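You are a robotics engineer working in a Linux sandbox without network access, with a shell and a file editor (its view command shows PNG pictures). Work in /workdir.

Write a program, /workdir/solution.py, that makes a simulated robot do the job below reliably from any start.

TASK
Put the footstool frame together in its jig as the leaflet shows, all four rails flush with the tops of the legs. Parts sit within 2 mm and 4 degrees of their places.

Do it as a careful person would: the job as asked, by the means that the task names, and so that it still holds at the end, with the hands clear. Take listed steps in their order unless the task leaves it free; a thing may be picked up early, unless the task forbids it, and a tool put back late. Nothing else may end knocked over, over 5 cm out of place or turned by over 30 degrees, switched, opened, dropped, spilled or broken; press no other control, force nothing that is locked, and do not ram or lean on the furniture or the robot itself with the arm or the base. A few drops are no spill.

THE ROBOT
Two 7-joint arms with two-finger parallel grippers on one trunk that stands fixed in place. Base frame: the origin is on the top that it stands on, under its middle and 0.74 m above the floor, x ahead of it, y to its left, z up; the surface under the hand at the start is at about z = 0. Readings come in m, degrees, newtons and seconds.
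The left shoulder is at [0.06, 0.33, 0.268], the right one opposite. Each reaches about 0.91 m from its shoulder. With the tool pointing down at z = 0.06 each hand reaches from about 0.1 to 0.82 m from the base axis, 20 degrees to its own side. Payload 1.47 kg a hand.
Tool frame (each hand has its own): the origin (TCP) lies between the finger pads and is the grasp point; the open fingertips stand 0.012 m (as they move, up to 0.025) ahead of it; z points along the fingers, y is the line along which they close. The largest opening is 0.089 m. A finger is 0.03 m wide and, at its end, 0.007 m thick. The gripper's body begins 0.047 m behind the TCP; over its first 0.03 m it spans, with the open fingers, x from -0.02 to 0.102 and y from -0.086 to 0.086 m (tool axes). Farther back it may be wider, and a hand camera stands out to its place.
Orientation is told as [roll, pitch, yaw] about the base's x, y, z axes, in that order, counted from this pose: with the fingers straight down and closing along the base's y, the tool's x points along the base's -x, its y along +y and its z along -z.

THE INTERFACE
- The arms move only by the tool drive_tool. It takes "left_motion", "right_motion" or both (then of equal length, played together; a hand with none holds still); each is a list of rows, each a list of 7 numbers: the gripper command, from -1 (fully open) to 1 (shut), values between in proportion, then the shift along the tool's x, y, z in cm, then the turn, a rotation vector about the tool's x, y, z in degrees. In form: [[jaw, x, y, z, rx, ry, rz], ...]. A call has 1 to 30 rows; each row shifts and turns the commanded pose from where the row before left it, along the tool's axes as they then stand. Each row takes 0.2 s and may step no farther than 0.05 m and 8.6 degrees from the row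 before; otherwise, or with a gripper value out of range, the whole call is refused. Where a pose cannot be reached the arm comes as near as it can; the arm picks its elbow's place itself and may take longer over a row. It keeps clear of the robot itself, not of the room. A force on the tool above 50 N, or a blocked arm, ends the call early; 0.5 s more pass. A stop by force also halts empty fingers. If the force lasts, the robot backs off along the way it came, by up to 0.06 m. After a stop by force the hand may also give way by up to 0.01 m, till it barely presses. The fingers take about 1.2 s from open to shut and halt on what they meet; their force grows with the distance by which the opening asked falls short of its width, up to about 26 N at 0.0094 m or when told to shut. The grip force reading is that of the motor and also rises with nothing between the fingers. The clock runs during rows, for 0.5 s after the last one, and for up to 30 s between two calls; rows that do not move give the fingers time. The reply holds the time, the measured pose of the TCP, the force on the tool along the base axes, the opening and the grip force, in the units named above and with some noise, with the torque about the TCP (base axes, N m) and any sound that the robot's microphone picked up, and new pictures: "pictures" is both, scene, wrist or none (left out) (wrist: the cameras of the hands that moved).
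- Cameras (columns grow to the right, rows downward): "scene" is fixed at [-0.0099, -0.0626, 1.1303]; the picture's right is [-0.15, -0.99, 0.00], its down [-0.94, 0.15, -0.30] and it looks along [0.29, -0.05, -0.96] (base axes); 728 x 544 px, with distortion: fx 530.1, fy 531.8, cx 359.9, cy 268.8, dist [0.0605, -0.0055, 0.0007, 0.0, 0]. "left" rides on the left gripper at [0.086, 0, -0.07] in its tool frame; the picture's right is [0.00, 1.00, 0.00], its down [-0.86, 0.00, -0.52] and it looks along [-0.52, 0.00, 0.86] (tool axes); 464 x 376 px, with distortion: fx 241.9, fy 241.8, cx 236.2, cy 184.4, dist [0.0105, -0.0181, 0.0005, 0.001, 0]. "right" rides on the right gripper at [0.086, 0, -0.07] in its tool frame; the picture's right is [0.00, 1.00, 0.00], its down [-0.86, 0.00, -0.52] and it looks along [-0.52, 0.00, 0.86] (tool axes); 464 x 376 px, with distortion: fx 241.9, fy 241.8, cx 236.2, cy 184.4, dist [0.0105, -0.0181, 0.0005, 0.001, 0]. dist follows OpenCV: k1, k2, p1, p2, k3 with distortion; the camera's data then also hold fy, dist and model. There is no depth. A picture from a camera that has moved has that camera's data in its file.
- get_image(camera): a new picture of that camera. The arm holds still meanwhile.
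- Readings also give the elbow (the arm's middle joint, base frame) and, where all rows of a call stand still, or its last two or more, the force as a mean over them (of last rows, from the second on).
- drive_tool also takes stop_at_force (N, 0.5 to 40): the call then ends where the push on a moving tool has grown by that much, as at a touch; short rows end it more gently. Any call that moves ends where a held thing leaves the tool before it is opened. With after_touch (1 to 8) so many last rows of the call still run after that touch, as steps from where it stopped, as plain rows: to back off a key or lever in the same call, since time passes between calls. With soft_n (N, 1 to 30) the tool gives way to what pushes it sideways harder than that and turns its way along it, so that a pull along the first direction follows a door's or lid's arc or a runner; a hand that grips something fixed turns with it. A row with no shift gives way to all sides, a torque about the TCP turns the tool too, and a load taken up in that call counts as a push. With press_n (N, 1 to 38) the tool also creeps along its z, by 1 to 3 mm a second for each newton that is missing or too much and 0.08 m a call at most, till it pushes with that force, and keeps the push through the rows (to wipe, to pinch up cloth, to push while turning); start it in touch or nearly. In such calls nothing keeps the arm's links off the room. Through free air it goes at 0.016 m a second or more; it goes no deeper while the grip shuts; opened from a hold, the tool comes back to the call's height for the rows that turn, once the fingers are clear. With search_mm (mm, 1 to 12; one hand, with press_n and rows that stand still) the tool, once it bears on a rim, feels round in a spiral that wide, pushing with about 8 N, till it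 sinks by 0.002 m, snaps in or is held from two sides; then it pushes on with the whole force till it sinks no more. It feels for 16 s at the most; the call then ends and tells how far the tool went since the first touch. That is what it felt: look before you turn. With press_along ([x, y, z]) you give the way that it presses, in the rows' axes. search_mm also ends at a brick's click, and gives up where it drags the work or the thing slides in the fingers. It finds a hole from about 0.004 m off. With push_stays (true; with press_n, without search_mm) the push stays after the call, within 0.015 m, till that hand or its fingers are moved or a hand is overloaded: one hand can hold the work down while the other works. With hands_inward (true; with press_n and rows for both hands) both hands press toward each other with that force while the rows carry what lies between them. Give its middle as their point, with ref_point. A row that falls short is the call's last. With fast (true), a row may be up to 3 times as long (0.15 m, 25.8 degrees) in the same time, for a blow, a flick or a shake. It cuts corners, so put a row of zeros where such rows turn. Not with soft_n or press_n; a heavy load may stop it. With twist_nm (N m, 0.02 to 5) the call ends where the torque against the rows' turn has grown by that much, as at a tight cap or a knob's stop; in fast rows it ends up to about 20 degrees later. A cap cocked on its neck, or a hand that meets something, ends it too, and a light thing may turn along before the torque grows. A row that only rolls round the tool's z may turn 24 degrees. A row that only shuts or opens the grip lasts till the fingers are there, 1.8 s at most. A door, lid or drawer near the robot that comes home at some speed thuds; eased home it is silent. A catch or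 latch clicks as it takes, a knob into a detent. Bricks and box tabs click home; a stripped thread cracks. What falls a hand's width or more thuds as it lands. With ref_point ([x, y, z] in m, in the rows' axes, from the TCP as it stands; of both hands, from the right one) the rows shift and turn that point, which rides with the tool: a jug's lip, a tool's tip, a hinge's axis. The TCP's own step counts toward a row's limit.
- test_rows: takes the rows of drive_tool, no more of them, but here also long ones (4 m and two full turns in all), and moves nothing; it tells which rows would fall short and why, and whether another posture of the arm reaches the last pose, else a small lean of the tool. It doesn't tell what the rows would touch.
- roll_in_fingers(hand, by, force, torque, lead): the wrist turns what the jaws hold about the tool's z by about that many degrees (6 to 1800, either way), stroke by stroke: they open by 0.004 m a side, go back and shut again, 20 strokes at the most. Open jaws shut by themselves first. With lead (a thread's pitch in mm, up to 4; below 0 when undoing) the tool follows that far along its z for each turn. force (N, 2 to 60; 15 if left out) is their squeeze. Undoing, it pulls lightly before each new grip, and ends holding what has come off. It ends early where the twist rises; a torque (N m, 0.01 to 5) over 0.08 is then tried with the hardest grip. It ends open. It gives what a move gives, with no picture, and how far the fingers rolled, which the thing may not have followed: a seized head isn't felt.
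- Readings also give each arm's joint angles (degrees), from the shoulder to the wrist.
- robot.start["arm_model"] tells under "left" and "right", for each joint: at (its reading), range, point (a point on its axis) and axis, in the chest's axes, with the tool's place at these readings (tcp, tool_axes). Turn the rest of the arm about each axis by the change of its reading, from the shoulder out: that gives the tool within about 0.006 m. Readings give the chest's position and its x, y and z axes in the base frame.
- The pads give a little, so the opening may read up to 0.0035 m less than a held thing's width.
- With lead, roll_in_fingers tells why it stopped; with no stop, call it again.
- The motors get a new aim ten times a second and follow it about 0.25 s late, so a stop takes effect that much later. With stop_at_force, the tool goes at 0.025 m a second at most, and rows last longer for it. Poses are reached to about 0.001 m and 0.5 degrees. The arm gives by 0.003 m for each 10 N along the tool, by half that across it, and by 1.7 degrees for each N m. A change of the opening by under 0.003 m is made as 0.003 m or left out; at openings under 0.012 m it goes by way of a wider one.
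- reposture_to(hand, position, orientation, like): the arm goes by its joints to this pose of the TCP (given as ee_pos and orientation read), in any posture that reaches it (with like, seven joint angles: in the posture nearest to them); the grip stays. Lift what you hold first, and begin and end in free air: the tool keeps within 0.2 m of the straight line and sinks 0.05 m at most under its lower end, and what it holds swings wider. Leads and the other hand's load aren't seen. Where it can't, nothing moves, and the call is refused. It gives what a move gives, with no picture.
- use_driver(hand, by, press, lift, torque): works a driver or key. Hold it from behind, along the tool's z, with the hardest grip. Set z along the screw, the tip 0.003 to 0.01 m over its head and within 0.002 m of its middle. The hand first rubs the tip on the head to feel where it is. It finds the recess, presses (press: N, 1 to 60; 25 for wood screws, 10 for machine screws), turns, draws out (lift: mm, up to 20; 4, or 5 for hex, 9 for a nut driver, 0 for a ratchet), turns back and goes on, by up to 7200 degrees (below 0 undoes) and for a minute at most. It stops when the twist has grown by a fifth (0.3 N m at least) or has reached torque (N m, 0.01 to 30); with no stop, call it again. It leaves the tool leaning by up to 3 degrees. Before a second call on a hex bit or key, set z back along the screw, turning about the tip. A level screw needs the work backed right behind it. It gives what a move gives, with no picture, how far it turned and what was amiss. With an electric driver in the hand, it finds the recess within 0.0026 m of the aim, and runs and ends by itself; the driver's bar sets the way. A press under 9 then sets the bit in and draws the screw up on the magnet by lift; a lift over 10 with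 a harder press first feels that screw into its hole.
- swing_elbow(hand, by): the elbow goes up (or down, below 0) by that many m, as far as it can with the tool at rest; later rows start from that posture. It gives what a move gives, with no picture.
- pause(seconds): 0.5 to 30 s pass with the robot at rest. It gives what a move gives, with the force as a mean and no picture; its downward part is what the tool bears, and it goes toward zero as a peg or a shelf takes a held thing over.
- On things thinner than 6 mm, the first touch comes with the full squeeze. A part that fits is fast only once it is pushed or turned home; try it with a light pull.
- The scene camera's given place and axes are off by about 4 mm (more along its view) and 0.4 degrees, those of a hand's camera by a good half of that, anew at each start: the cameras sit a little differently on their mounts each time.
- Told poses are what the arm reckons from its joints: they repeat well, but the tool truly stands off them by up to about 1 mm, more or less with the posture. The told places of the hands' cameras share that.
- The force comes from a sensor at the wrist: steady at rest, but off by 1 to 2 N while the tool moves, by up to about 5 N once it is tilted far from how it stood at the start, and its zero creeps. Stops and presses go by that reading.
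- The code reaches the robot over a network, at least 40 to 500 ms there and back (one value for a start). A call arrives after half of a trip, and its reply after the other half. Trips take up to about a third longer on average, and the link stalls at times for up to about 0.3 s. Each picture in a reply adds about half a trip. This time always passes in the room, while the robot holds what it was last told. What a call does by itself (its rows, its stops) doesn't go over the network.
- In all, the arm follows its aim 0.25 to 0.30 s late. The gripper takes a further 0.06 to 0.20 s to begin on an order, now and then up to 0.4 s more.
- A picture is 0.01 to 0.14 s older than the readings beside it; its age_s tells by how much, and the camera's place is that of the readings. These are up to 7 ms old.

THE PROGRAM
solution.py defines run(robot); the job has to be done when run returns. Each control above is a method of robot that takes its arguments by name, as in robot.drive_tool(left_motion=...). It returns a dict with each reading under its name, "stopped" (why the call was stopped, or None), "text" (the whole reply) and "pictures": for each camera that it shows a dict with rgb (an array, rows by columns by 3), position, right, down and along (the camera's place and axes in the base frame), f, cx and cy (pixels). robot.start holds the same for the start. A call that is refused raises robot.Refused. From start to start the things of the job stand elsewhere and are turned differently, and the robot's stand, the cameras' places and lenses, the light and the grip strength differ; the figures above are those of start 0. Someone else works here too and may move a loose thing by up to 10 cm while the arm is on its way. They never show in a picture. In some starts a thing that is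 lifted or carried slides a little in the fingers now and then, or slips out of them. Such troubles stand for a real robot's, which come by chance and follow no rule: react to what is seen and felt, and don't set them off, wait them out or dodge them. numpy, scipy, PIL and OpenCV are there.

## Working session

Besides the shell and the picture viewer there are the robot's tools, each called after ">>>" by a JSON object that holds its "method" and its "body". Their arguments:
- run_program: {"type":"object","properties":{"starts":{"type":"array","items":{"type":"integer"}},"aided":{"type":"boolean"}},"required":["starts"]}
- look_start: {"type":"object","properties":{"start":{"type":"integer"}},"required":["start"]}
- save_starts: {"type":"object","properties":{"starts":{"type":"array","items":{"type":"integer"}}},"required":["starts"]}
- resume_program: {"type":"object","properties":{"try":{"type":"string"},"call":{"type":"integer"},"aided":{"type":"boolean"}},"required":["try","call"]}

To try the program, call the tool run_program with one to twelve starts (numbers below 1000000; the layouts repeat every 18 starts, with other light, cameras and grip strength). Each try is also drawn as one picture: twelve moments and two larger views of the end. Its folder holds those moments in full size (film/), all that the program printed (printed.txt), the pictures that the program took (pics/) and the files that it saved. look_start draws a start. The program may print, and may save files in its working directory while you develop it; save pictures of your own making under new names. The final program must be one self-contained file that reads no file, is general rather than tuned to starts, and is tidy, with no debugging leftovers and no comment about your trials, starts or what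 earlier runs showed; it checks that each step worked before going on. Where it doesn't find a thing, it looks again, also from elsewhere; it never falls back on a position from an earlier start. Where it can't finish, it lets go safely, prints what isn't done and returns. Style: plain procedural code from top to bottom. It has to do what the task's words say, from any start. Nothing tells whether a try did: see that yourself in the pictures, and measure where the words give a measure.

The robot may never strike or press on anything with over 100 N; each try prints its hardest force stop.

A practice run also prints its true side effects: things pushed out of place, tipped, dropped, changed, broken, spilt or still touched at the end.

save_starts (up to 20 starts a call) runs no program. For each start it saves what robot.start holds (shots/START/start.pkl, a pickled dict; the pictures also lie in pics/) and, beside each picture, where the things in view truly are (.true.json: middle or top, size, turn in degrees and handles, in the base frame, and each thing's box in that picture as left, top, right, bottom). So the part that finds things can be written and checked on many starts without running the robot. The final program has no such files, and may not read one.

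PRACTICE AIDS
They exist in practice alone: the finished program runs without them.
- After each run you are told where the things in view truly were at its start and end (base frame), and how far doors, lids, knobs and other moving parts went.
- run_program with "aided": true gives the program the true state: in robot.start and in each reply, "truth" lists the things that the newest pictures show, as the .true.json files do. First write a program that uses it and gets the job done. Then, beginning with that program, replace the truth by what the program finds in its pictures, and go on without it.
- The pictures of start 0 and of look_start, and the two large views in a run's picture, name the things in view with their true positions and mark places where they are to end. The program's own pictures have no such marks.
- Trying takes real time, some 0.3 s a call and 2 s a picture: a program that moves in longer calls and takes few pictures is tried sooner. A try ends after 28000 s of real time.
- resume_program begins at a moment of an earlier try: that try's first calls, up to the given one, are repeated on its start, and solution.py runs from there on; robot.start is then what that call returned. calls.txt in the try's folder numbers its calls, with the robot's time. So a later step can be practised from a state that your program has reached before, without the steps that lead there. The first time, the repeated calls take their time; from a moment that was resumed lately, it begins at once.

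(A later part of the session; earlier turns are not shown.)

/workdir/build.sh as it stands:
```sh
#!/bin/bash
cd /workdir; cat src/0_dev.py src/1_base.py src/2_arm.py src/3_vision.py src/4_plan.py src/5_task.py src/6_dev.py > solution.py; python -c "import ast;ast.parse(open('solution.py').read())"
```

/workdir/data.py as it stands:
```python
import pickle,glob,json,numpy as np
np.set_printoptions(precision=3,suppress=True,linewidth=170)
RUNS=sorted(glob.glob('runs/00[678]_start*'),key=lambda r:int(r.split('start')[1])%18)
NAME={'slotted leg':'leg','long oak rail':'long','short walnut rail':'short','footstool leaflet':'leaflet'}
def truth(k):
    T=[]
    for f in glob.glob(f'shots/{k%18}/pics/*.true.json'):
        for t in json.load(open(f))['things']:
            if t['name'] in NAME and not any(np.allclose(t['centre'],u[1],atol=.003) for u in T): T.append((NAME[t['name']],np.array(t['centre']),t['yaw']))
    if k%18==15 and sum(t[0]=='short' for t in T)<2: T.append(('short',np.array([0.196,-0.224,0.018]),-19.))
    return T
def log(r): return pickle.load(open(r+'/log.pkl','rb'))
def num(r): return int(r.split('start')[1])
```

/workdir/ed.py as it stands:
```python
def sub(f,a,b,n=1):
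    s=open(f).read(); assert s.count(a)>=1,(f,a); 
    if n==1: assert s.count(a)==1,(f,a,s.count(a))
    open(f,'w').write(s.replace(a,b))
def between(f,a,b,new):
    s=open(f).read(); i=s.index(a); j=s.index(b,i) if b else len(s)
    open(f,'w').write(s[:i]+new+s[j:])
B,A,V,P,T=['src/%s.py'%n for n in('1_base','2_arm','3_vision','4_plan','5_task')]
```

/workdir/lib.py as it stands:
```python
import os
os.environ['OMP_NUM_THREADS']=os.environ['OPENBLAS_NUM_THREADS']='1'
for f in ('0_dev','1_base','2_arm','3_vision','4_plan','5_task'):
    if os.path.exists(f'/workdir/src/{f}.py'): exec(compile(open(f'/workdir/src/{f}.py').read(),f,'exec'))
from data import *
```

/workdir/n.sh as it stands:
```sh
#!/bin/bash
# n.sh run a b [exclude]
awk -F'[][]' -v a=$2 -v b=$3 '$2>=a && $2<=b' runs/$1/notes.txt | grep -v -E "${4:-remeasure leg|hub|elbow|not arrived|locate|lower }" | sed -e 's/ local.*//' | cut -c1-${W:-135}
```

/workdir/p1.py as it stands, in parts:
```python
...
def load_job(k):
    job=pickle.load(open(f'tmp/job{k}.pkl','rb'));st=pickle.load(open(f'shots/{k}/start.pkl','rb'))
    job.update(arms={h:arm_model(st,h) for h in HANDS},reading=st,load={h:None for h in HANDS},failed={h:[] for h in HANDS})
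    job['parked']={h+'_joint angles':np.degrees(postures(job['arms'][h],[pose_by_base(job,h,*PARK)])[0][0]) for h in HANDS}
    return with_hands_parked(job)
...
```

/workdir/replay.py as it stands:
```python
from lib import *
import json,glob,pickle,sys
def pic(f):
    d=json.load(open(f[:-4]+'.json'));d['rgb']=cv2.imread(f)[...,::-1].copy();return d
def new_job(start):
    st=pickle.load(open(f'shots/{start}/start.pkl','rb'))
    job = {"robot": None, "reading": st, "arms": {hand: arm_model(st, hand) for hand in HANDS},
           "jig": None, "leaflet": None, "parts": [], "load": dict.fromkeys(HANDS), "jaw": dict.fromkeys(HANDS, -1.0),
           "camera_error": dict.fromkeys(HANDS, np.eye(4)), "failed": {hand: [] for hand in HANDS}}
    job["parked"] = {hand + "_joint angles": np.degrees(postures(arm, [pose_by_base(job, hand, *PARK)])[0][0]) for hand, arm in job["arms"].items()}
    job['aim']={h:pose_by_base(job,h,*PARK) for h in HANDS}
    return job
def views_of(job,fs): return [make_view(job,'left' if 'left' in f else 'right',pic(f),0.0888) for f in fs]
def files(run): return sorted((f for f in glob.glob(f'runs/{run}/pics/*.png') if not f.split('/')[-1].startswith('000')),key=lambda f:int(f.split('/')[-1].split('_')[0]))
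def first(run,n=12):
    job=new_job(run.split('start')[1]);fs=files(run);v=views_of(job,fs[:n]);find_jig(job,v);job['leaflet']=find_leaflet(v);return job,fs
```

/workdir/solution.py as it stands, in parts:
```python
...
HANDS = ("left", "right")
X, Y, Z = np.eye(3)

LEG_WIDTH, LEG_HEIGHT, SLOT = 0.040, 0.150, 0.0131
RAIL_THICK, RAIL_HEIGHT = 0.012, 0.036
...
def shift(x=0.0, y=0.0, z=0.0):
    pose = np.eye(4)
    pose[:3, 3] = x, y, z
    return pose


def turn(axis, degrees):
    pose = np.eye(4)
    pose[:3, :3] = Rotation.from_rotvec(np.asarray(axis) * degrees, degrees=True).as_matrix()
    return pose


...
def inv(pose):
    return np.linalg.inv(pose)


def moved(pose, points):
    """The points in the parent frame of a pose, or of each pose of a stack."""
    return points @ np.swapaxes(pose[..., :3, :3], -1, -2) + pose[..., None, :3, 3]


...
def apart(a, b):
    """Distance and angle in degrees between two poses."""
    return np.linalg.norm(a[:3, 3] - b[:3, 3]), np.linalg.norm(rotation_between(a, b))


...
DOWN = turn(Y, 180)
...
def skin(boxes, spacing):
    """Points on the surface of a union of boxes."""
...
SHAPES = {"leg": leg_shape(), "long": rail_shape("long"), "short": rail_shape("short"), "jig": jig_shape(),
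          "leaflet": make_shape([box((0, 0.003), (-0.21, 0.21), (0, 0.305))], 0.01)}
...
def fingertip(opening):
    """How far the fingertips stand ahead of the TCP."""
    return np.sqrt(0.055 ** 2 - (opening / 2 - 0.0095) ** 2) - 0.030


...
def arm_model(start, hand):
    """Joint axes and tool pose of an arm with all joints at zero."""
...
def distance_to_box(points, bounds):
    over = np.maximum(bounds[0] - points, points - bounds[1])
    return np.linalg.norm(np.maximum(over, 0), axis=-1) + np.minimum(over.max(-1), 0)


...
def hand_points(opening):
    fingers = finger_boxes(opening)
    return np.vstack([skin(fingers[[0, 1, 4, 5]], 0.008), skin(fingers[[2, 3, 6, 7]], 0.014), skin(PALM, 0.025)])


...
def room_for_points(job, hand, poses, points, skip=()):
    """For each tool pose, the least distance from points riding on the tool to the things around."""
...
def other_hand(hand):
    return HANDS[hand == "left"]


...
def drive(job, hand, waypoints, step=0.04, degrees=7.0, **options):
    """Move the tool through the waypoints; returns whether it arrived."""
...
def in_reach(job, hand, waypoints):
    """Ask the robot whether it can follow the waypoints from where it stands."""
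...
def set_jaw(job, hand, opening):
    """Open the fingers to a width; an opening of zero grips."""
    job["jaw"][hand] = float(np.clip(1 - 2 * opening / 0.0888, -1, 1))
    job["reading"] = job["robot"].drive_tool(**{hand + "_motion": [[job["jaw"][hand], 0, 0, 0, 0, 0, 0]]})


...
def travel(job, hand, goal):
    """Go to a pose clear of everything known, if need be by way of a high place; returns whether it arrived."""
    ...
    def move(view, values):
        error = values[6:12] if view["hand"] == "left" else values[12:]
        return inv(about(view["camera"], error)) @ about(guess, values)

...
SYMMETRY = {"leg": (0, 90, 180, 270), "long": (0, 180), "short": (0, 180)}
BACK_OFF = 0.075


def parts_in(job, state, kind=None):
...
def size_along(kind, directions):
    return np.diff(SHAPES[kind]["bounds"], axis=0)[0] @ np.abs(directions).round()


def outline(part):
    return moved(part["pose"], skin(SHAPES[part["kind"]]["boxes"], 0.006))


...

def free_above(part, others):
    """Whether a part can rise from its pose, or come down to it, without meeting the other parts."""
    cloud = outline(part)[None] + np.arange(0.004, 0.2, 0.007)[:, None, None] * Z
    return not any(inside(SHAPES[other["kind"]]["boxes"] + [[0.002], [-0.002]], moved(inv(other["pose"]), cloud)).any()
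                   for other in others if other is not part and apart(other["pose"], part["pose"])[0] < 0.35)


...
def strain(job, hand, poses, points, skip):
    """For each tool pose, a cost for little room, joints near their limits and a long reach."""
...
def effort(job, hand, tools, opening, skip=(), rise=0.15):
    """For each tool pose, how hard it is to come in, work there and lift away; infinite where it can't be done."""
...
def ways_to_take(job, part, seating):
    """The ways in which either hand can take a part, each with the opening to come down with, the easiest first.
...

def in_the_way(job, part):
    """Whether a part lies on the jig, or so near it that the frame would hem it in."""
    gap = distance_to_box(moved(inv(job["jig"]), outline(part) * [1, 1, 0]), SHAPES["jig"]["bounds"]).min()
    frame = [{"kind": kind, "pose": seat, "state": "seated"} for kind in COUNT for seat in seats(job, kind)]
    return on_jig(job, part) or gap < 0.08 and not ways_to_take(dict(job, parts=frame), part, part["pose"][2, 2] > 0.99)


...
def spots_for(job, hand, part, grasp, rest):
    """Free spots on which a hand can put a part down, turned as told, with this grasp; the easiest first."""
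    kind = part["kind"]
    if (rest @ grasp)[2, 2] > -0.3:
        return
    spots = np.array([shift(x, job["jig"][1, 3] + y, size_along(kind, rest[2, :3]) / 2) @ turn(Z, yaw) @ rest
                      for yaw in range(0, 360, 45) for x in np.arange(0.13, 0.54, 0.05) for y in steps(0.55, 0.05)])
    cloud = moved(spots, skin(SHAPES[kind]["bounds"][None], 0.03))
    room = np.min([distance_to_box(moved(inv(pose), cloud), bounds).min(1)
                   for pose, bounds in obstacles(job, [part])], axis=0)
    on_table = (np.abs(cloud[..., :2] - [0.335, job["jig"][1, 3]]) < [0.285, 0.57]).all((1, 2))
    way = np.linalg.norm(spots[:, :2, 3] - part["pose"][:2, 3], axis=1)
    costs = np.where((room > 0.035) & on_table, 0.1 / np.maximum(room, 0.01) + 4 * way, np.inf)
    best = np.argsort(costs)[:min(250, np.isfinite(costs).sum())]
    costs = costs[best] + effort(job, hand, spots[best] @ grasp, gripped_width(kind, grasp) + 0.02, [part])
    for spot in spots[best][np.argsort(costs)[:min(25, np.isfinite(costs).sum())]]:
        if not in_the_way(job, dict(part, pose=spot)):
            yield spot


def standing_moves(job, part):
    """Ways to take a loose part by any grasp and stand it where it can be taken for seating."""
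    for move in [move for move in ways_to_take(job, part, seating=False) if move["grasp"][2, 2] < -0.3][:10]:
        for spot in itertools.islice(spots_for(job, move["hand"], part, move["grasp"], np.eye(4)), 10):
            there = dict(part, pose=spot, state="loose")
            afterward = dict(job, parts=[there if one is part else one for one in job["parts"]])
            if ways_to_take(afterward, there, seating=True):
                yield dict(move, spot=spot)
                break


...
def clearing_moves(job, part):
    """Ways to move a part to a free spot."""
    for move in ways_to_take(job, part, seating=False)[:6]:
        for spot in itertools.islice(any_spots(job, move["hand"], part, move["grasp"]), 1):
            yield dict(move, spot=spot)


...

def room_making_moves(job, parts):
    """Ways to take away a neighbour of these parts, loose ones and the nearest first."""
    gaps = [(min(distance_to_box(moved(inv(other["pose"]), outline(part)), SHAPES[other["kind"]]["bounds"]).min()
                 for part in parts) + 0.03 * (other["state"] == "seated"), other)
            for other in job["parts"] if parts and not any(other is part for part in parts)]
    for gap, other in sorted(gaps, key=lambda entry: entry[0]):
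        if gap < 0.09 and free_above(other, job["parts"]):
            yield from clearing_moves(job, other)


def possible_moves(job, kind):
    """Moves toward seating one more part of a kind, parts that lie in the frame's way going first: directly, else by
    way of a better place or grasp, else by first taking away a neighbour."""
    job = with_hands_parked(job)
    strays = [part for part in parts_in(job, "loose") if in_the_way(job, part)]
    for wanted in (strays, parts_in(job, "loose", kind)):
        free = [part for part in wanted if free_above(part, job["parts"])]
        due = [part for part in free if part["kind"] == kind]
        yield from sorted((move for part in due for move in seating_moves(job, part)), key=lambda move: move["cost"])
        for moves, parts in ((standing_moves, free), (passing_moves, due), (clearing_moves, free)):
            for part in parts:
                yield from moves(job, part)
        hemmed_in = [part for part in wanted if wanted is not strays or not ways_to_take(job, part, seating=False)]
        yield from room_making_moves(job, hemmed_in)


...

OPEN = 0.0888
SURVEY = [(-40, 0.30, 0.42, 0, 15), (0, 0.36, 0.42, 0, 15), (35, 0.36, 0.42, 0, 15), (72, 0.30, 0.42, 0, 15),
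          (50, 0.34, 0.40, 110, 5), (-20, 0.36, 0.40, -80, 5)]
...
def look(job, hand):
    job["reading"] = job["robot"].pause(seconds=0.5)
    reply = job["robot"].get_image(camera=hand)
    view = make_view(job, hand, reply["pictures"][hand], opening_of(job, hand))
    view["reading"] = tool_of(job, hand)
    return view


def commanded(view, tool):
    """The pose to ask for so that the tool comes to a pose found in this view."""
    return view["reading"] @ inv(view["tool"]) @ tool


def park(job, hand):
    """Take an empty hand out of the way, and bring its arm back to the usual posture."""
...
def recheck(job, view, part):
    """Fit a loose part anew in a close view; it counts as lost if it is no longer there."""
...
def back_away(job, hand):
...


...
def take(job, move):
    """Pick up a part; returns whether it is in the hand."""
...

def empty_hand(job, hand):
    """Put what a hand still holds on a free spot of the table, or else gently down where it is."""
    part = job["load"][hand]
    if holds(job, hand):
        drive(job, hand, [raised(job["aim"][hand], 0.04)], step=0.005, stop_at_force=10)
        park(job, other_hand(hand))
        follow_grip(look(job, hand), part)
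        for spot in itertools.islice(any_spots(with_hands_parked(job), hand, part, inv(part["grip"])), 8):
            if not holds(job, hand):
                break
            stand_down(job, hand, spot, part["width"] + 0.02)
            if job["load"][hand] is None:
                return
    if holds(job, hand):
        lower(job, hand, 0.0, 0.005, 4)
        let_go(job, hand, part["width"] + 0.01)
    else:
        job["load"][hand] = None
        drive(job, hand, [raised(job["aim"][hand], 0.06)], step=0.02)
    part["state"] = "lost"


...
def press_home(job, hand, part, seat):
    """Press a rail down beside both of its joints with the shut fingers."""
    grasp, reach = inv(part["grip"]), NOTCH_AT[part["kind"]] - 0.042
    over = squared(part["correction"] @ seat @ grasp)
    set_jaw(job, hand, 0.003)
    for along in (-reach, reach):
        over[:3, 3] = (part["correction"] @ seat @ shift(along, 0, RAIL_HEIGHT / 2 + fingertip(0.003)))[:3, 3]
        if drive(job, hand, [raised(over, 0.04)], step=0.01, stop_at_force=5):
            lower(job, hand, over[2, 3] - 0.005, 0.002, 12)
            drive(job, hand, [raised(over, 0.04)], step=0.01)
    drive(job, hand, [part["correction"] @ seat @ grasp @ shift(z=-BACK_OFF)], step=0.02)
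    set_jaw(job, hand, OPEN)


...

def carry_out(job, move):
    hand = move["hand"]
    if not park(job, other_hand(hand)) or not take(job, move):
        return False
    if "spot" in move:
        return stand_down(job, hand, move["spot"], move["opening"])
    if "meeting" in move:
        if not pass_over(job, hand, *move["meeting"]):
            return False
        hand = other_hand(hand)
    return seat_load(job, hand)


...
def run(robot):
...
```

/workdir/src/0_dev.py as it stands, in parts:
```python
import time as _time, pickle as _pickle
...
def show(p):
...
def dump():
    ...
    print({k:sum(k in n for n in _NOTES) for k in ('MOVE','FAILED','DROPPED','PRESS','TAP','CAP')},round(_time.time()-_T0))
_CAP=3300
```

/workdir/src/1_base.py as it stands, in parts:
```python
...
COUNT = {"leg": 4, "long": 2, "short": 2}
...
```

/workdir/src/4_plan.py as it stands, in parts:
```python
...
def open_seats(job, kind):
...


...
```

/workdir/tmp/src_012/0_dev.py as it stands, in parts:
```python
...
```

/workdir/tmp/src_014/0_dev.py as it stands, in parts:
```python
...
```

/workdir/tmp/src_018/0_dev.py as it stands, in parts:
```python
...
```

```bash
cd /workdir && cp solution.py tmp/solution_023.py && python - <<'E'
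from ed import *
sub(P,'''BACK_OFF = 0.075
''','''BACK_OFF = 0.075
OPEN, SHUT = 0.0888, 0.003
''')
sub(T,'''OPEN = 0.0888
''','')
sub(T,"set_jaw(job, hand, 0.003)","set_jaw(job, hand, SHUT)")
sub(T,"fingertip(0.003)","fingertip(SHUT)")
sub(A,"2 * opening / 0.0888","2 * opening / OPEN")
sub(P,"OPEN, SHUT = 0.0888, 0.003\n","")
sub(B,'''X, Y, Z = np.eye(3)
''','''X, Y, Z = np.eye(3)
OPEN, SHUT = 0.0888, 0.003
''')
sub(P,'''def free_above(part''','''def well_on_table(job, cloud):
    return (np.abs(cloud[..., :2] - [0.335, job["jig"][1, 3]]) < [0.285, 0.57]).all((-2, -1))


def free_above(part''')
sub(P,'''    on_table = (np.abs(cloud[..., :2] - [0.335, job["jig"][1, 3]]) < [0.285, 0.57]).all((1, 2))
''','')
sub(P,"(room > 0.035) & on_table,","(room > 0.035) & well_on_table(job, cloud),")
sub(P,'''            there = dict(part, pose=spot, state="loose")
            afterward = dict(job, parts=[there if one is part else one for one in job["parts"]])
            if ways_to_take(afterward, there, seating=True):
''','''            if can_be_taken_at(job, part, spot, seating=True):
''')
sub(P,'''def in_the_way(job''','''def can_be_taken_at(job, part, pose, seating):
    there = dict(part, pose=pose, state="loose")
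    return bool(ways_to_take(dict(job, parts=[there if one is part else one for one in job["parts"]]), there, seating))


def in_the_way(job''')
between(P,"def room_making_moves","def possible_moves",'''def room_making_moves(job, parts, state):
    """Ways to take away a loose or a seated neighbour of these parts, the nearest first."""
    gaps = [(min(distance_to_box(moved(inv(other["pose"]), outline(part)), SHAPES[other["kind"]]["bounds"]).min()
                 for part in parts), other)
            for other in parts_in(job, state) if parts and not any(other is part for part in parts)]
    for gap, other in sorted(gaps, key=lambda entry: entry[0]):
        if gap < (0.09 if state == "loose" else 0.06) and free_above(other, job["parts"]):
            yield from clearing_moves(job, other)


def shoves(part):
    """Directions in which to shove a lying part, each with poses of the shut fingers just behind it."""
    for side in np.vstack([np.eye(3), -np.eye(3)]):
        ahead = part["pose"][:3, :3] @ side
        if abs(ahead[2]) < 0.5:
            frame = shift(*part["pose"][:2, 3], 0.006) @ turn(Z, np.degrees(np.arctan2(ahead[1], ahead[0])))
            tips = [frame @ shift(-size_along(part["kind"], side) / 2 - 0.021, aside) @ turn(X, lean) @ turn(Z, spin)
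                    for lean in steps(12, 12) for aside in steps(0.007, 0.007) for spin in range(0, 360, 90)]
            for veer in steps(12, 12):
                yield (frame @ turn(Z, veer))[:3, 0], np.array(tips) @ DOWN @ shift(z=-fingertip(SHUT))


def shoving_moves(job, part):
    """Ways to shove a part that lies too close to something to be gripped along the table, to where it can be."""
    if outline(part)[:, 2].max() > LEG_WIDTH + 0.005 or ways_to_take(job, part, seating=False):
        return
    core, fingers = skin(SHAPES[part["kind"]]["bounds"][None] + [[0.003], [-0.003]], 0.01), hand_points(SHUT)
    for distance, (ahead, tools), hand in itertools.product((0.06, 0.1, 0.15, 0.21, 0.28), shoves(part), HANDS):
        slides = between(np.eye(4), shift(*distance * ahead), 0.02, 1)
        poses = slides @ part["pose"]
        if sum(apart(tools[0], other)[0] < 0.03 for other in job["failed"][hand]) >= 2 \\
                or room_for_points(job, hand, poses, core, [part]).min() < 0 \\
                or not well_on_table(job, moved(poses[-1], core)):
            continue
        costs = effort(job, hand, tools, SHUT) + effort(job, hand, slides[-1] @ tools, SHUT, [part])
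        if np.isfinite(costs).any():
            costs += np.max([strain(job, hand, slide @ tools, fingers, [part]) for slide in slides], axis=0)
        if np.isfinite(costs).any() and can_be_taken_at(job, part, poses[-2], seating=False):
            grasp = inv(part["pose"]) @ tools[costs.argmin()]
            yield dict(cost=costs.min(), hand=hand, part=part, grasp=grasp, opening=SHUT, slide=slides[-1])


''')
sub(P,'''    way of a better place or grasp, else by first taking away a neighbour."""''','''    way of a better place or grasp, else by first making room round the part."""''')
sub(P,'''        yield from room_making_moves(job, hemmed_in)
''','''        yield from room_making_moves(job, hemmed_in, "loose")
        for part in hemmed_in:
            yield from shoving_moves(job, part)
        yield from room_making_moves(job, hemmed_in, "seated")
''')
sub(T,'''def empty_hand(job''','''def shove(job, move):
    """Shove a part along the table with the shut fingers. It then counts as lost until it is seen again."""
    hand, part, slide = move["hand"], move["part"], move["slide"]
    start = part["pose"] @ move["grasp"]
    set_jaw(job, hand, SHUT)
    if not travel(job, hand, start @ shift(z=-BACK_OFF)) or not in_reach(job, hand, [start, slide @ start]):
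        return
    view = look(job, hand)
    recheck(job, view, part)
    if part["state"] == "lost":
        return
    start = commanded(view, part["pose"] @ move["grasp"])
    if drive(job, hand, [start @ shift(z=-BACK_OFF), start], step=0.005, stop_at_force=5):
        drive(job, hand, [slide @ start], step=0.005, stop_at_force=6)
        part["pose"] = job["aim"][hand] @ inv(move["grasp"])
        drive(job, hand, [shift(*-0.004 * slide[:3, 3] / np.linalg.norm(slide[:3, 3])) @ job["aim"][hand]])
    part["state"] = "lost"
    back_away(job, hand)


def empty_hand(job''')
sub(T,'''def carry_out(job, move):
''','''def carry_out(job, move):
    """Make a move; returns whether its part is now known to be where the move was to bring it."""
''')
sub(T,'''    if not park(job, other_hand(hand)) or not take(job, move):
        return False
''','''    if not park(job, other_hand(hand)):
        return False
    if "slide" in move:
        shove(job, move)
        return False
    if not take(job, move):
        return False
''')
E
cat > r2.py <<'E'
from replay import *
import time
job=pickle.load(open('tmp/job311.pkl','rb'))
t=time.time();m=next(possible_moves(job,'leg'),None);print(time.time()-t)
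print(m['hand'],show(m['part']['pose']@m['grasp']),show(m['slide']),m['cost'])
E
python r2.py
```

```text
10.35062575340271
left (471.1 93.0 30.4 | 180.00 0.00 -86.85) (-9.2 -59.3 0.0 | 0.00 0.00 0.00) 11.60064025118862
```

```bash
cd /workdir && python - <<'E'
from ed import *
between(P,"def shoves(part)","def shoving_moves",'''def shoves(part, veer):
    """Directions in which to shove a lying part, each with poses of the shut fingers just behind it."""
    for side in np.vstack([np.eye(3), -np.eye(3)]):
        ahead = part["pose"][:3, :3] @ side
        if abs(ahead[2]) < 0.5:
            frame = shift(*part["pose"][:2, 3], 0.006) @ turn(Z, np.degrees(np.arctan2(ahead[1], ahead[0])))
            tips = [frame @ shift(-size_along(part["kind"], side) / 2 - 0.021, aside) @ turn(X, lean) @ turn(Z, spin)
                    for lean in steps(12, 12) for aside in steps(0.007, 0.007) for spin in range(0, 360, 90)]
            yield (frame @ turn(Z, veer))[:3, 0], np.array(tips) @ DOWN @ shift(z=-fingertip(SHUT))


''')
sub(P,'''    for distance, (ahead, tools), hand in itertools.product((0.06, 0.1, 0.15, 0.21, 0.28), shoves(part), HANDS):
''','''    ways = [(distance, *way) for veer in steps(10, 10) for distance in (0.06, 0.1, 0.15, 0.21, 0.28)
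            for way in shoves(part, veer)]
    for (distance, ahead, tools), hand in itertools.product(ways, HANDS):
''')
E
python r2.py
cat > r3.py <<'E'
# synthetic: a part dropped and slid until it touches something
exec(open('p1.py').read().split("def carry")[0])
seed=int(sys.argv[1]);rng=np.random.default_rng(seed)
def scene():
    k=rng.integers(18);job=load_job(k);n=rng.integers(8)
    order=[p for kind in COUNT for p in job['parts'] if p['kind']==kind]
    for p in order[:n]:
        S=open_seats(job,p['kind']);p['pose']=S[0];p['state']='seated'
    p=order[n];kind=p['kind']
    rest=turn(Y,90) if kind=='leg' else turn(X,90*rng.choice([1,-1]))
    pts=skin(SHAPES[kind]['bounds'][None]+[[0.0005],[-0.0005]],0.006)
    while True:
        pose=shift(rng.uniform(.1,.55),job['jig'][1,3]+rng.uniform(-.45,.45),size_along(kind,rest[2,:3])/2)@turn(Z,rng.choice([rng.uniform(0,360),90*rng.integers(4)+rng.normal(0,5)]))@rest
        if not 0<room_for_points(job,'left',[pose],pts,[p])[0]: continue
        d=turn(Z,rng.uniform(0,360))[:2,0]
        W=np.array([shift(*d*s)@pose for s in np.arange(0,.06,.001)]);r=room_for_points(job,'left',W,pts,[p])
        if (r<0).any(): p['pose']=W[(r<0).argmax()-1];return k,n,job,p
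for it in range(int(sys.argv[2])):
    k,n,job,p=scene()
    if ways_to_take(job,p,False): print('ok',flush=True);continue
    t=time.time();m=next(shoving_moves(job,p),None);t=time.time()-t
    r=[next(room_making_moves(job,[p],s),None) is not None for s in('loose','seated')]
    print('HEMMED',k,n,p['kind'],show(inv(job['jig'])@p['pose']),'shove',m and (m['hand'],(m['slide'][:2,3]*1000).round()),'%.0fs'%t,r,flush=True)
    pickle.dump((job,p),open(f'tmp/hem_{seed}_{it}.pkl','wb'))
E
(timeout 560 python r3.py 1 150 > tmp/r3a.txt &) ; timeout 560 python r3.py 2 150 > tmp/r3b.txt; sleep 5; cat tmp/r3a.txt tmp/r3b.txt | grep -c ok;  cat tmp/r3a.txt tmp/r3b.txt | grep -v ok
```

```text
12.836594581604004
left (481.7 -98.7 30.4 | 180.00 0.00 -86.85) (-5.5 99.8 0.0 | 0.00 0.00 0.00) 11.9450450546728
273
HEMMED 6 0 leg (-195.0 125.9 20.2 | 66.76 89.98 149.57) shove None 12s [True, False]
HEMMED 6 6 short (153.7 -142.3 6.1 | -89.99 -0.01 93.40) shove ('left', array([-11., -99.])) 8s [False, False]
HEMMED 6 2 leg (-259.7 -33.5 20.2 | 58.65 89.98 149.57) shove None 7s [True, False]
HEMMED 11 2 leg (-117.8 348.0 20.1 | -71.07 89.99 74.79) shove None 9s [False, False]
HEMMED 0 3 leg (-255.5 19.6 19.9 | 33.32 89.99 -70.24) shove None 10s [False, False]
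HEMMED 16 4 long (-184.7 167.5 5.7 | 90.04 0.00 0.61) shove None 4s [False, True]
HEMMED 2 5 long (-197.7 159.4 5.6 | 89.98 -0.02 117.04) shove None 2s [False, True]
HEMMED 13 6 short (17.6 171.4 6.1 | 89.97 -0.02 177.80) shove ('left', array([-98.,  21.])) 11s [False, False]
HEMMED 7 7 short (-202.6 173.3 6.0 | 90.00 0.02 -3.15) shove None 3s [False, False]
HEMMED 12 7 short (154.3 -128.0 6.0 | -90.01 0.02 90.66) shove ('left', array([  1., -60.])) 4s [False, False]
HEMMED 12 7 short (160.6 80.9 6.0 | 90.01 -0.02 -88.54) shove ('left', array([-1., 60.])) 1s [False, False]
HEMMED 7 1 leg (-219.2 -273.0 20.0 | 10.06 89.98 -176.41) shove None 3s [True, False]
HEMMED 15 2 leg (-221.7 298.8 20.3 | 49.62 89.96 85.44) shove None 6s [True, False]
HEMMED 12 0 leg (5.6 -381.8 20.1 | -76.60 89.98 -71.11) shove ('left', array([60.,  6.])) 3s [True, False]
HEMMED 8 0 leg (18.0 -434.6 19.7 | 103.51 89.98 106.86) shove ('right', array([60.,  4.])) 3s [True, False]
HEMMED 1 6 short (-66.3 -175.2 6.2 | -90.01 -0.00 3.92) shove ('left', array([-100.,   -7.])) 6s [False, False]
HEMMED 9 7 short (25.1 175.5 6.1 | 90.04 0.01 175.24) shove None 10s [False, False]
HEMMED 6 6 short (168.3 -82.9 6.1 | -89.99 -0.01 87.28) shove ('left', array([ 10., 210.])) 13s [False, False]
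HEMMED 13 4 long (-78.7 168.6 6.1 | -89.96 0.02 0.77) shove None 8s [False, True]
HEMMED 17 1 leg (-133.1 -262.8 19.9 | -14.43 89.99 151.35) shove None 3s [True, False]
HEMMED 6 6 short (-206.9 179.8 6.2 | 89.99 -0.01 173.38) shove None 3s [False, False]
HEMMED 12 5 long (-200.6 167.4 5.9 | -89.98 0.01 -179.73) shove None 3s [False, True]
```

```bash
cd /workdir && cat > r4.py <<'E'
from lib import *
import glob
for f in sorted(glob.glob('tmp/hem_*.pkl')):
    job,part=pickle.load(open(f,'rb'))
    rel=inv(job['jig'])@part['pose']
    if not any(abs(rel[0,3]*1000-x)<0.2 for x in (25.1,-78.7,-117.8,-202.6,-184.7)): continue
    print(f,part['kind'],show(part['pose']),'jig y',job['jig'][1,3].round(2))
    core, fingers = skin(SHAPES[part["kind"]]["bounds"][None] + [[0.003], [-0.003]], 0.01), hand_points(SHUT)
    for ahead,tools in shoves(part,0):
        s=f'  {ahead[:2].round(1)} start ok '+str([int(np.isfinite(effort(job,h,tools,SHUT)).sum()) for h in HANDS])
        for d in (0.06, 0.1, 0.15, 0.21, 0.28):
            slides = between(np.eye(4), shift(*d * ahead), 0.02, 1);poses=slides@part['pose']
            s+=' | %.0f %d %s %d'%(room_for_points(job,'left',poses,core,[part]).min()*1000,well_on_table(job,moved(poses[-1],core)),[int(np.isfinite(effort(job,h,slides[-1]@tools,SHUT,[part])).sum()) for h in HANDS],can_be_taken_at(job,part,poses[-2],False))
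        print(s)
E
python r4.py
```

```text
tmp/hem_1_27.pkl leg (211.7 198.2 20.0 | -145.80 90.00 0.00) jig y -0.15
  [-0.6 -0.8] start ok [0, 0] | 7 1 [0, 0] 1 | 7 1 [11, 13] 1 | 7 1 [20, 27] 1 | -10 0 [0, 0] 1 | -33 0 [0, 0] 1
  [-0.8  0.6] start ok [21, 19] | -3 1 [0, 0] 0 | -3 1 [0, 0] 1 | -3 0 [0, 0] 1 | -3 0 [0, 0] 0 | -3 0 [0, 0] 1
  [0.6 0.8] start ok [9, 11] | -18 1 [0, 0] 1 | -18 1 [0, 0] 0 | -20 1 [0, 0] 1 | -19 0 [18, 9] 1 | -18 0 [33, 0] 1
  [ 0.8 -0.6] start ok [0, 0] | 3 1 [0, 0] 1 | 3 1 [0, 0] 1 | 1 1 [0, 0] 1 | 2 1 [30, 23] 1 | -2 1 [33, 27] 1
tmp/hem_1_42.pkl long (146.6 216.8 6.0 | 90.00 0.00 0.45) jig y 0.05
  [1. 0.] start ok [0, 0] | 3 1 [0, 0] 0 | 3 1 [0, 0] 0 | 3 1 [0, 0] 0 | 3 1 [0, 0] 0 | -2 1 [0, 0] 1
  [ 0. -1.] start ok [0, 0] | -9 0 [0, 0] 1 | -9 0 [3, 7] 1 | -9 0 [29, 23] 1 | -9 0 [15, 15] 1 | -9 0 [6, 6] 0
  [-1. -0.] start ok [7, 9] | 3 0 [0, 0] 1 | 3 0 [0, 0] 1 | 3 0 [0, 0] 1 | 3 0 [0, 0] 1 | 3 0 [0, 0] 1
  [-0.  1.] start ok [0, 0] | -3 0 [0, 0] 1 | -3 0 [0, 0] 1 | -3 0 [0, 0] 1 | -3 0 [0, 0] 1 | -3 0 [0, 0] 1
tmp/hem_1_57.pkl short (127.2 223.0 6.0 | 90.00 0.00 -3.16) jig y 0.05
  [ 1.  -0.1] start ok [0, 0] | -1 1 [0, 0] 0 | -3 1 [0, 0] 0 | -6 1 [0, 0] 0 | -9 1 [0, 0] 0 | -9 1 [1, 1] 0
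  [-0.1 -1. ] start ok [0, 0] | -9 0 [0, 0] 1 | -9 0 [0, 1] 1 | -9 0 [21, 18] 1 | -9 0 [0, 0] 0 | -9 0 [0, 0] 0
  [-1.   0.1] start ok [0, 0] | 4 0 [0, 0] 0 | 4 0 [0, 0] 1 | 4 0 [0, 0] 1 | 4 0 [0, 0] 1 | 4 0 [0, 0] 1
  [0.1 1. ] start ok [0, 0] | -3 0 [0, 0] 1 | -3 0 [0, 0] 1 | -3 0 [0, 0] 1 | -3 0 [0, 0] 1 | -3 0 [0, 0] 1
tmp/hem_2_87.pkl short (356.4 77.5 6.0 | 90.00 0.00 175.29) jig y -0.1
  [-1.   0.1] start ok [0, 0] | 4 1 [2, 3] 0 | 4 1 [3, 4] 1 | 3 1 [14, 17] 1 | 3 0 [7, 9] 1 | 4 0 [15, 12] 1
  [0.1 1. ] start ok [0, 0] | 7 1 [19, 16] 1 | 7 1 [34, 31] 1 | 7 1 [36, 33] 1 | 7 1 [30, 33] 1 | 7 1 [27, 12] 1
  [ 1.  -0.1] start ok [9, 9] | -2 1 [6, 9] 0 | -2 1 [19, 22] 0 | -2 1 [3, 4] 0 | -2 0 [2, 3] 0 | -2 0 [0, 0] 0
  [-0.1 -1. ] start ok [33, 30] | -9 1 [0, 0] 0 | -9 1 [0, 0] 0 | -9 1 [0, 0] 0 | -9 1 [0, 0] 0 | -9 1 [0, 0] 0
tmp/hem_2_95.pkl long (251.9 218.8 6.0 | -90.00 0.00 0.70) jig y 0.05
  [1. 0.] start ok [0, 0] | 3 1 [0, 0] 0 | 3 1 [0, 0] 0 | 3 1 [0, 0] 0 | 3 1 [7, 9] 1 | 3 0 [4, 3] 1
  [-0.  1.] start ok [0, 0] | -3 1 [9, 15] 1 | -3 1 [6, 9] 1 | -3 1 [9, 0] 1 | -3 1 [9, 0] 1 | -3 1 [24, 0] 1
  [-1. -0.] start ok [4, 0] | 3 1 [7, 9] 0 | 3 0 [7, 9] 0 | 3 0 [0, 0] 1 | 3 0 [0, 0] 1 | 3 0 [0, 0] 1
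  [ 0. -1.] start ok [9, 9] | -9 1 [0, 0] 0 | -9 1 [0, 0] 1 | -9 1 [0, 0] 1 | -9 1 [0, 0] 1 | -9 1 [0, 0] 0<sys>:0: UserWarning: Gimbal lock detected. Setting third angle to zero since it is not possible to uniquely determine all angles.
```

```bash
cd /workdir && cat > mkres2.py <<'E'
# usage: mkres2.py start : dev build that runs from scratch at a resumed moment
import sys,pickle,subprocess
st=pickle.load(open(f'shots/{sys.argv[1]}/start.pkl','rb'))
import numpy as np
def plain(o):
    if isinstance(o,dict): return {k:plain(v) for k,v in o.items()}
    return np.asarray(o).tolist()
subprocess.run('./build.sh')
open('solution.py','a').write('\n_am=arm_model\ndef arm_model(start,hand): return _am(%r,hand)\n'%{k:plain(st[k]) for k in('arm_model','chest position')})
E
python mkres2.py 311; tail -3 solution.py | cut -c1-200
```

```text
_am=arm_model
def arm_model(start,hand): return _am({'arm_model': {'left': {'at': [32.5, -8.18, 7.89, 117.49, 1.2, 70.6, -140.05], 'range': [[-175.0, 175.0], [-116.0, 118.0], [-175.0, 175.0], [-3.0, 181.0], [-175.0
```

>>> {"method": "resume_program", "body": {"try": "023_start311", "call": 422}}

```text
start 311: the program ran to its end; ended at 1530 s after 570 calls; force stops 0; side effects: none; picture: runs/025_start311/film.png
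truly, at the start (base frame, m): slotted leg middle [0.139, -0.029, 0.075], turned 173.0 degrees; slotted leg middle [0.319, 0.142, 0.075], turned 172.0 degrees; slotted leg middle [0.392, 0.214, 0.075], turned -175.0 degrees; slotted leg middle [0.413, 0.074, 0.075], turned -152.0 degrees; long oak rail middle [0.201, -0.217, 0.018], turned 89.0 degrees; short walnut rail middle [0.154, -0.552, 0.018], turned -83.0 degrees; long oak rail middle [0.384, -0.333, 0.018], turned -4.0 degrees; short walnut rail middle [0.372, -0.481, 0.018], turned -65.0 degrees; footstool leaflet middle [0.605, -0.088, 0.133], turned -87.0 degrees
truly, at the end (base frame, m): slotted leg middle [0.405, -0.255, 0.087], turned -180.0 degrees; slotted leg middle [0.255, -0.255, 0.087], turned 90.0 degrees; slotted leg middle [0.255, -0.045, 0.087], turned 90.0 degrees; slotted leg middle [0.405, -0.045, 0.087], turned 90.0 degrees; long oak rail middle [0.255, -0.149, 0.144], turned -90.0 degrees; short walnut rail middle [0.331, -0.255, 0.144], turned 0.0 degrees; long oak rail middle [0.405, -0.15, 0.144], turned -90.0 degrees; short walnut rail middle [0.33, -0.045, 0.144], turned 0.0 degrees
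solution.py:1990: UserWarning: Gimbal lock detected. Setting third angle to zero since it is not possible to uniquely determine all angles.
  if not carry_out(job, move):
The frame is together in its jig.
{'MOVE': 7, 'FAILED': 2, 'DROPPED': 1, 'PRESS': 0, 'TAP': 9, 'CAP': 0} 1595
```

```bash
cd /workdir; W=150 ./n.sh 025_start311 0 1250 "remeasure|hub|elbow|locate|proud|home\?|line up|there|lower" | head -70
```

```text
[750] reposture right [  2.6 -39.5 -18.3 116.6 -11.9 101.4  16. ]
[752] jig (329.6 -150.7 -0.1 | -0.03 -0.00 -0.01) 0.72 (1.8 2.4 -0.4 | -0.39 0.13 -0.20) (1.3 1.5 1.9 | -0.25 -0.00 0.14)
[752] leaflet (508.8 -93.5 5.6 | -0.02 29.99 2.77) 0.81 576
[752] found long (330.1 -600.4 18.9 | -0.01 -0.02 -45.00) 0.89
[752] found long (530.7 -551.6 18.9 | -0.02 0.00 89.99) 0.87
[752] found leg (483.2 -2.3 20.0 | -89.99 0.00 -176.81) 0.86
[752] found short (153.5 -554.3 18.6 | -0.01 0.01 -83.18) 0.86
[752] found short (371.6 -482.5 18.4 | -0.00 0.00 -65.26) 0.85
[752] MOVE left leg (483.2 -2.3 20.0 | -89.99 0.00 -176.81) (7.0 -10.4 96.0 | 180.00 -89.99 90.00) 11.9 0.003 ['slide']
[793] recheck leg (0.3 -0.0 -1.3 | 0.00 0.09 -0.00) 0.85 56
[807] FAILED
[851] reposture left [ -8.9 -37.7 -12.3 117.   -7.4 100.   10.3]
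[892] found long (530.8 -551.6 19.1 | -0.02 0.01 90.03) 0.88
[892] found long (330.2 -600.5 19.1 | -0.02 -0.02 -45.02) 0.87
[892] found short (153.6 -554.1 18.7 | -0.01 0.01 -83.22) 0.86
[892] found leg (479.0 92.4 20.3 | 57.15 89.99 -31.49) 0.84
[892] found short (371.7 -482.5 18.7 | 0.00 0.00 114.76) 0.84
[892] MOVE left leg (479.0 92.4 20.3 | 57.15 89.99 -31.49) (-14.0 0.0 -55.0 | 180.00 -90.00 0.00) 4.7 0.06 ['meeting']
[932] recheck leg (0.0 -0.4 -0.6 | 0.14 0.00 0.00) 1.0 62
[938] recheck leg (0.3 -0.1 -0.9 | 0.06 -0.00 -0.01) 0.88 54
[941] gripped 0.0399 27.4 (54.5 0.5 14.4 | 108.84 -89.87 70.92) [0.5 0.  0.5]
[949] grip (0.3 -0.0 1.3 | 0.00 -3.08 0.03) 0.97
[953] grip (0.7 0.0 -0.3 | 0.00 -0.45 -0.01) 0.96
[962] meet (-1.1 -0.2 1.0 | 0.37 0.47 0.03) 0.8862718881254552
[966] meet (-0.2 -0.2 0.0 | -0.07 0.05 0.14) 0.8653927171123122
[970] meet (0.2 -0.0 1.3 | -0.41 0.11 0.15) 0.7580142351999458
[975] gripped 0.0399 28.1 (-0.3 -0.1 49.8 | 179.56 -0.18 89.98) [ 0.2 -0.3 -0.1]
[987] reposture left [-49.5 -37.3  11.2 116.8   7.  100.   -9.6]
[994] grip (-0.1 0.0 0.2 | -0.00 0.30 -0.01) 0.87
[997] grip (-0.1 0.0 0.1 | -0.00 0.25 -0.01) 0.87
[1002] grip (-0.1 -0.0 0.1 | -0.01 0.25 0.00) 0.87
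[1008] TAP leg 0.013999999999999999 0 0.9 [ 0.   -0.04]
[1009] grip (-0.1 -0.0 0.1 | -0.01 0.20 0.00) 0.85
[1016] not arrived right [0.0037 0.061 ] stopped in row 10 (right hand): the force on the tool changed by as much as was asked; the commanded pose now
[1024] MOVE right long (330.2 -600.5 19.1 | -0.02 -0.02 -45.02) (40.0 -0.0 12.9 | 180.00 0.00 -0.00) 6.0 0.032 []
[1036] recheck short (-0.4 -0.3 0.0 | -0.01 0.03 0.16) 0.96 65
[1036] recheck short (0.5 -0.4 -0.2 | -0.01 -0.02 0.05) 0.94 110
[1036] recheck long (0.6 0.1 -0.1 | -0.00 -0.00 0.06) 1.0 126
[1042] recheck long (-0.1 0.3 -0.2 | 0.00 0.02 -0.03) 0.83 79
[1045] gripped 0.0122 28.8 (-40.0 0.1 13.4 | 179.94 0.01 0.01) [ 0.2 -0.2  0. ]
[1059] grip (-0.2 0.1 0.4 | 0.00 -0.05 0.01) 0.85
[1061] grip (-0.2 0.0 0.3 | 0.00 -0.05 -0.00) 0.84
[1065] grip (-0.2 -0.0 0.4 | 0.00 -0.15 -0.01) 0.82
[1070] TAP long 0.036 0 -0.9 [0.2 0. ]
[1072] grip (-0.2 0.0 0.4 | -0.00 0.00 0.03) 0.83
[1081] not arrived right [0.0042 0.0831] stopped in row 9 (right hand): the force on the tool changed by as much as was asked; the commanded pose now 
[1091] MOVE right long (530.8 -551.6 19.1 | -0.02 0.01 90.03) (-40.0 0.0 12.9 | 180.00 0.00 180.00) 9.5 0.032 []
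[1103] recheck short (0.5 0.8 -0.2 | 0.01 -0.03 0.11) 0.97 134
[1103] recheck long (0.2 0.0 -0.1 | 0.01 -0.02 0.01) 0.92 130
[1109] recheck long (-0.4 0.3 -0.4 | 0.00 -0.04 0.01) 0.87 78
[1112] gripped 0.0122 27.8 (-39.5 0.0 13.3 | -179.64 -0.01 -179.92) [-0.3  0.1 -0.1]
[1118] not arrived right [  0.1655 139.773 ] stopped in row 9 (right hand): the held thing left the tool; the commanded pose is now the measured one
[1118] FAILED
[1118] DROPPED right long (512.9 -573.4 72.9 | -179.80 0.00 -49.70)
[1204] reposture right [  2.  -39.5 -18.  116.6 -11.6 101.3  15.6]
[1206] found long (503.9 -546.4 18.4 | -0.01 -0.00 113.09) 0.87
[1206] found short (371.7 -482.6 18.6 | -0.00 0.00 -65.23) 0.85
[1206] found short (153.6 -554.1 18.5 | -0.01 0.01 -83.19) 0.84
[1206] MOVE right long (503.9 -546.4 18.4 | -0.01 -0.00 113.09) (40.0 -0.0 12.9 | 180.00 0.00 -0.00) 9.9 0.032 []
[1234] recheck short (-0.8 0.4 -0.1 | -0.01 0.00 -0.15) 0.82 108
[1234] recheck long (1.0 -0.4 0.2 | -0.00 0.06 -0.00) 0.9 124
[1240] recheck long (0.5 -0.4 -0.2 | 0.00 0.01 0.05) 0.98 78
[1244] gripped 0.0122 28.2 (-39.6 0.2 13.7 | 179.91 -0.03 -0.01) [ 0.5 -0.1  0. ]
```

View /workdir/runs/025_start311/film.png

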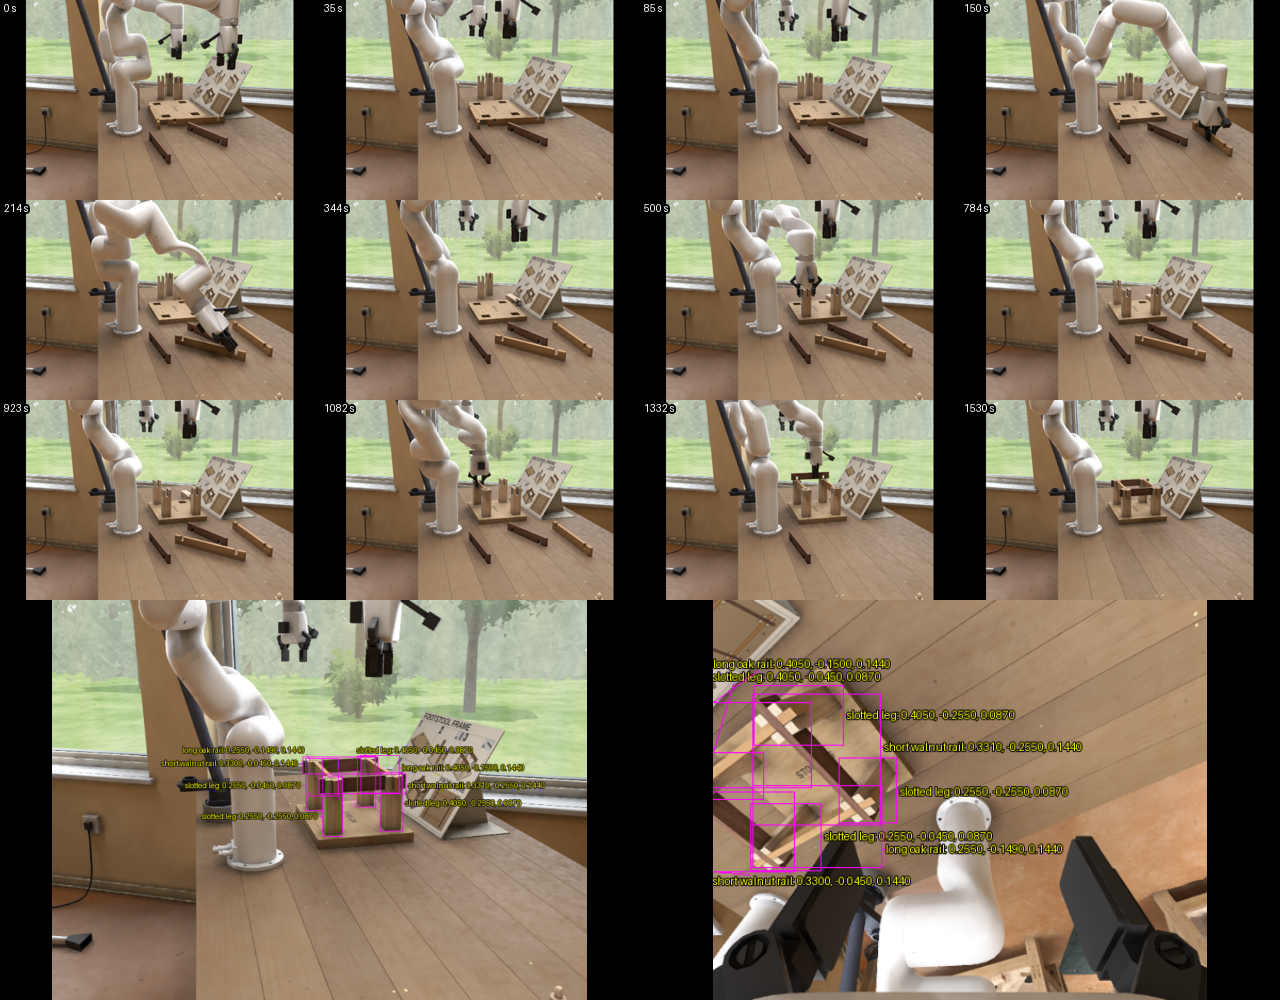

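```bash
cd /workdir && sed -i 's/_CAP=3300/_CAP=6000/' src/0_dev.py && sed -i '1i import warnings; warnings.filterwarnings("ignore","Gimbal")' src/0_dev.py && ./build.sh && head -3 solution.py && cat > fails.sh <<'E'
#!/bin/bash
# fails.sh RUNNO : failed moves that were not drops, with the lines before them
for d in runs/$1_start*; do python - $d <<'P'
import sys
L=open(sys.argv[1]+'/notes.txt').read().split('\n');mv=None
for k,l in enumerate(L):
    if ' MOVE ' in l: mv=l
    if 'FAILED' in l and not 'left the tool' in L[k-1]:
        print(sys.argv[1][5:],mv[:70],mv[mv.rfind('['):]);print('\n'.join('      '+x[:130] for x in L[k-2:k]))
P
done
E
chmod +x fails.sh
```

```text
import warnings; warnings.filterwarnings("ignore","Gimbal")
import time as _time, pickle as _pickle
_T0=_time.time(); _LOG=[]; _JOB={}; _NOTES=[]
```

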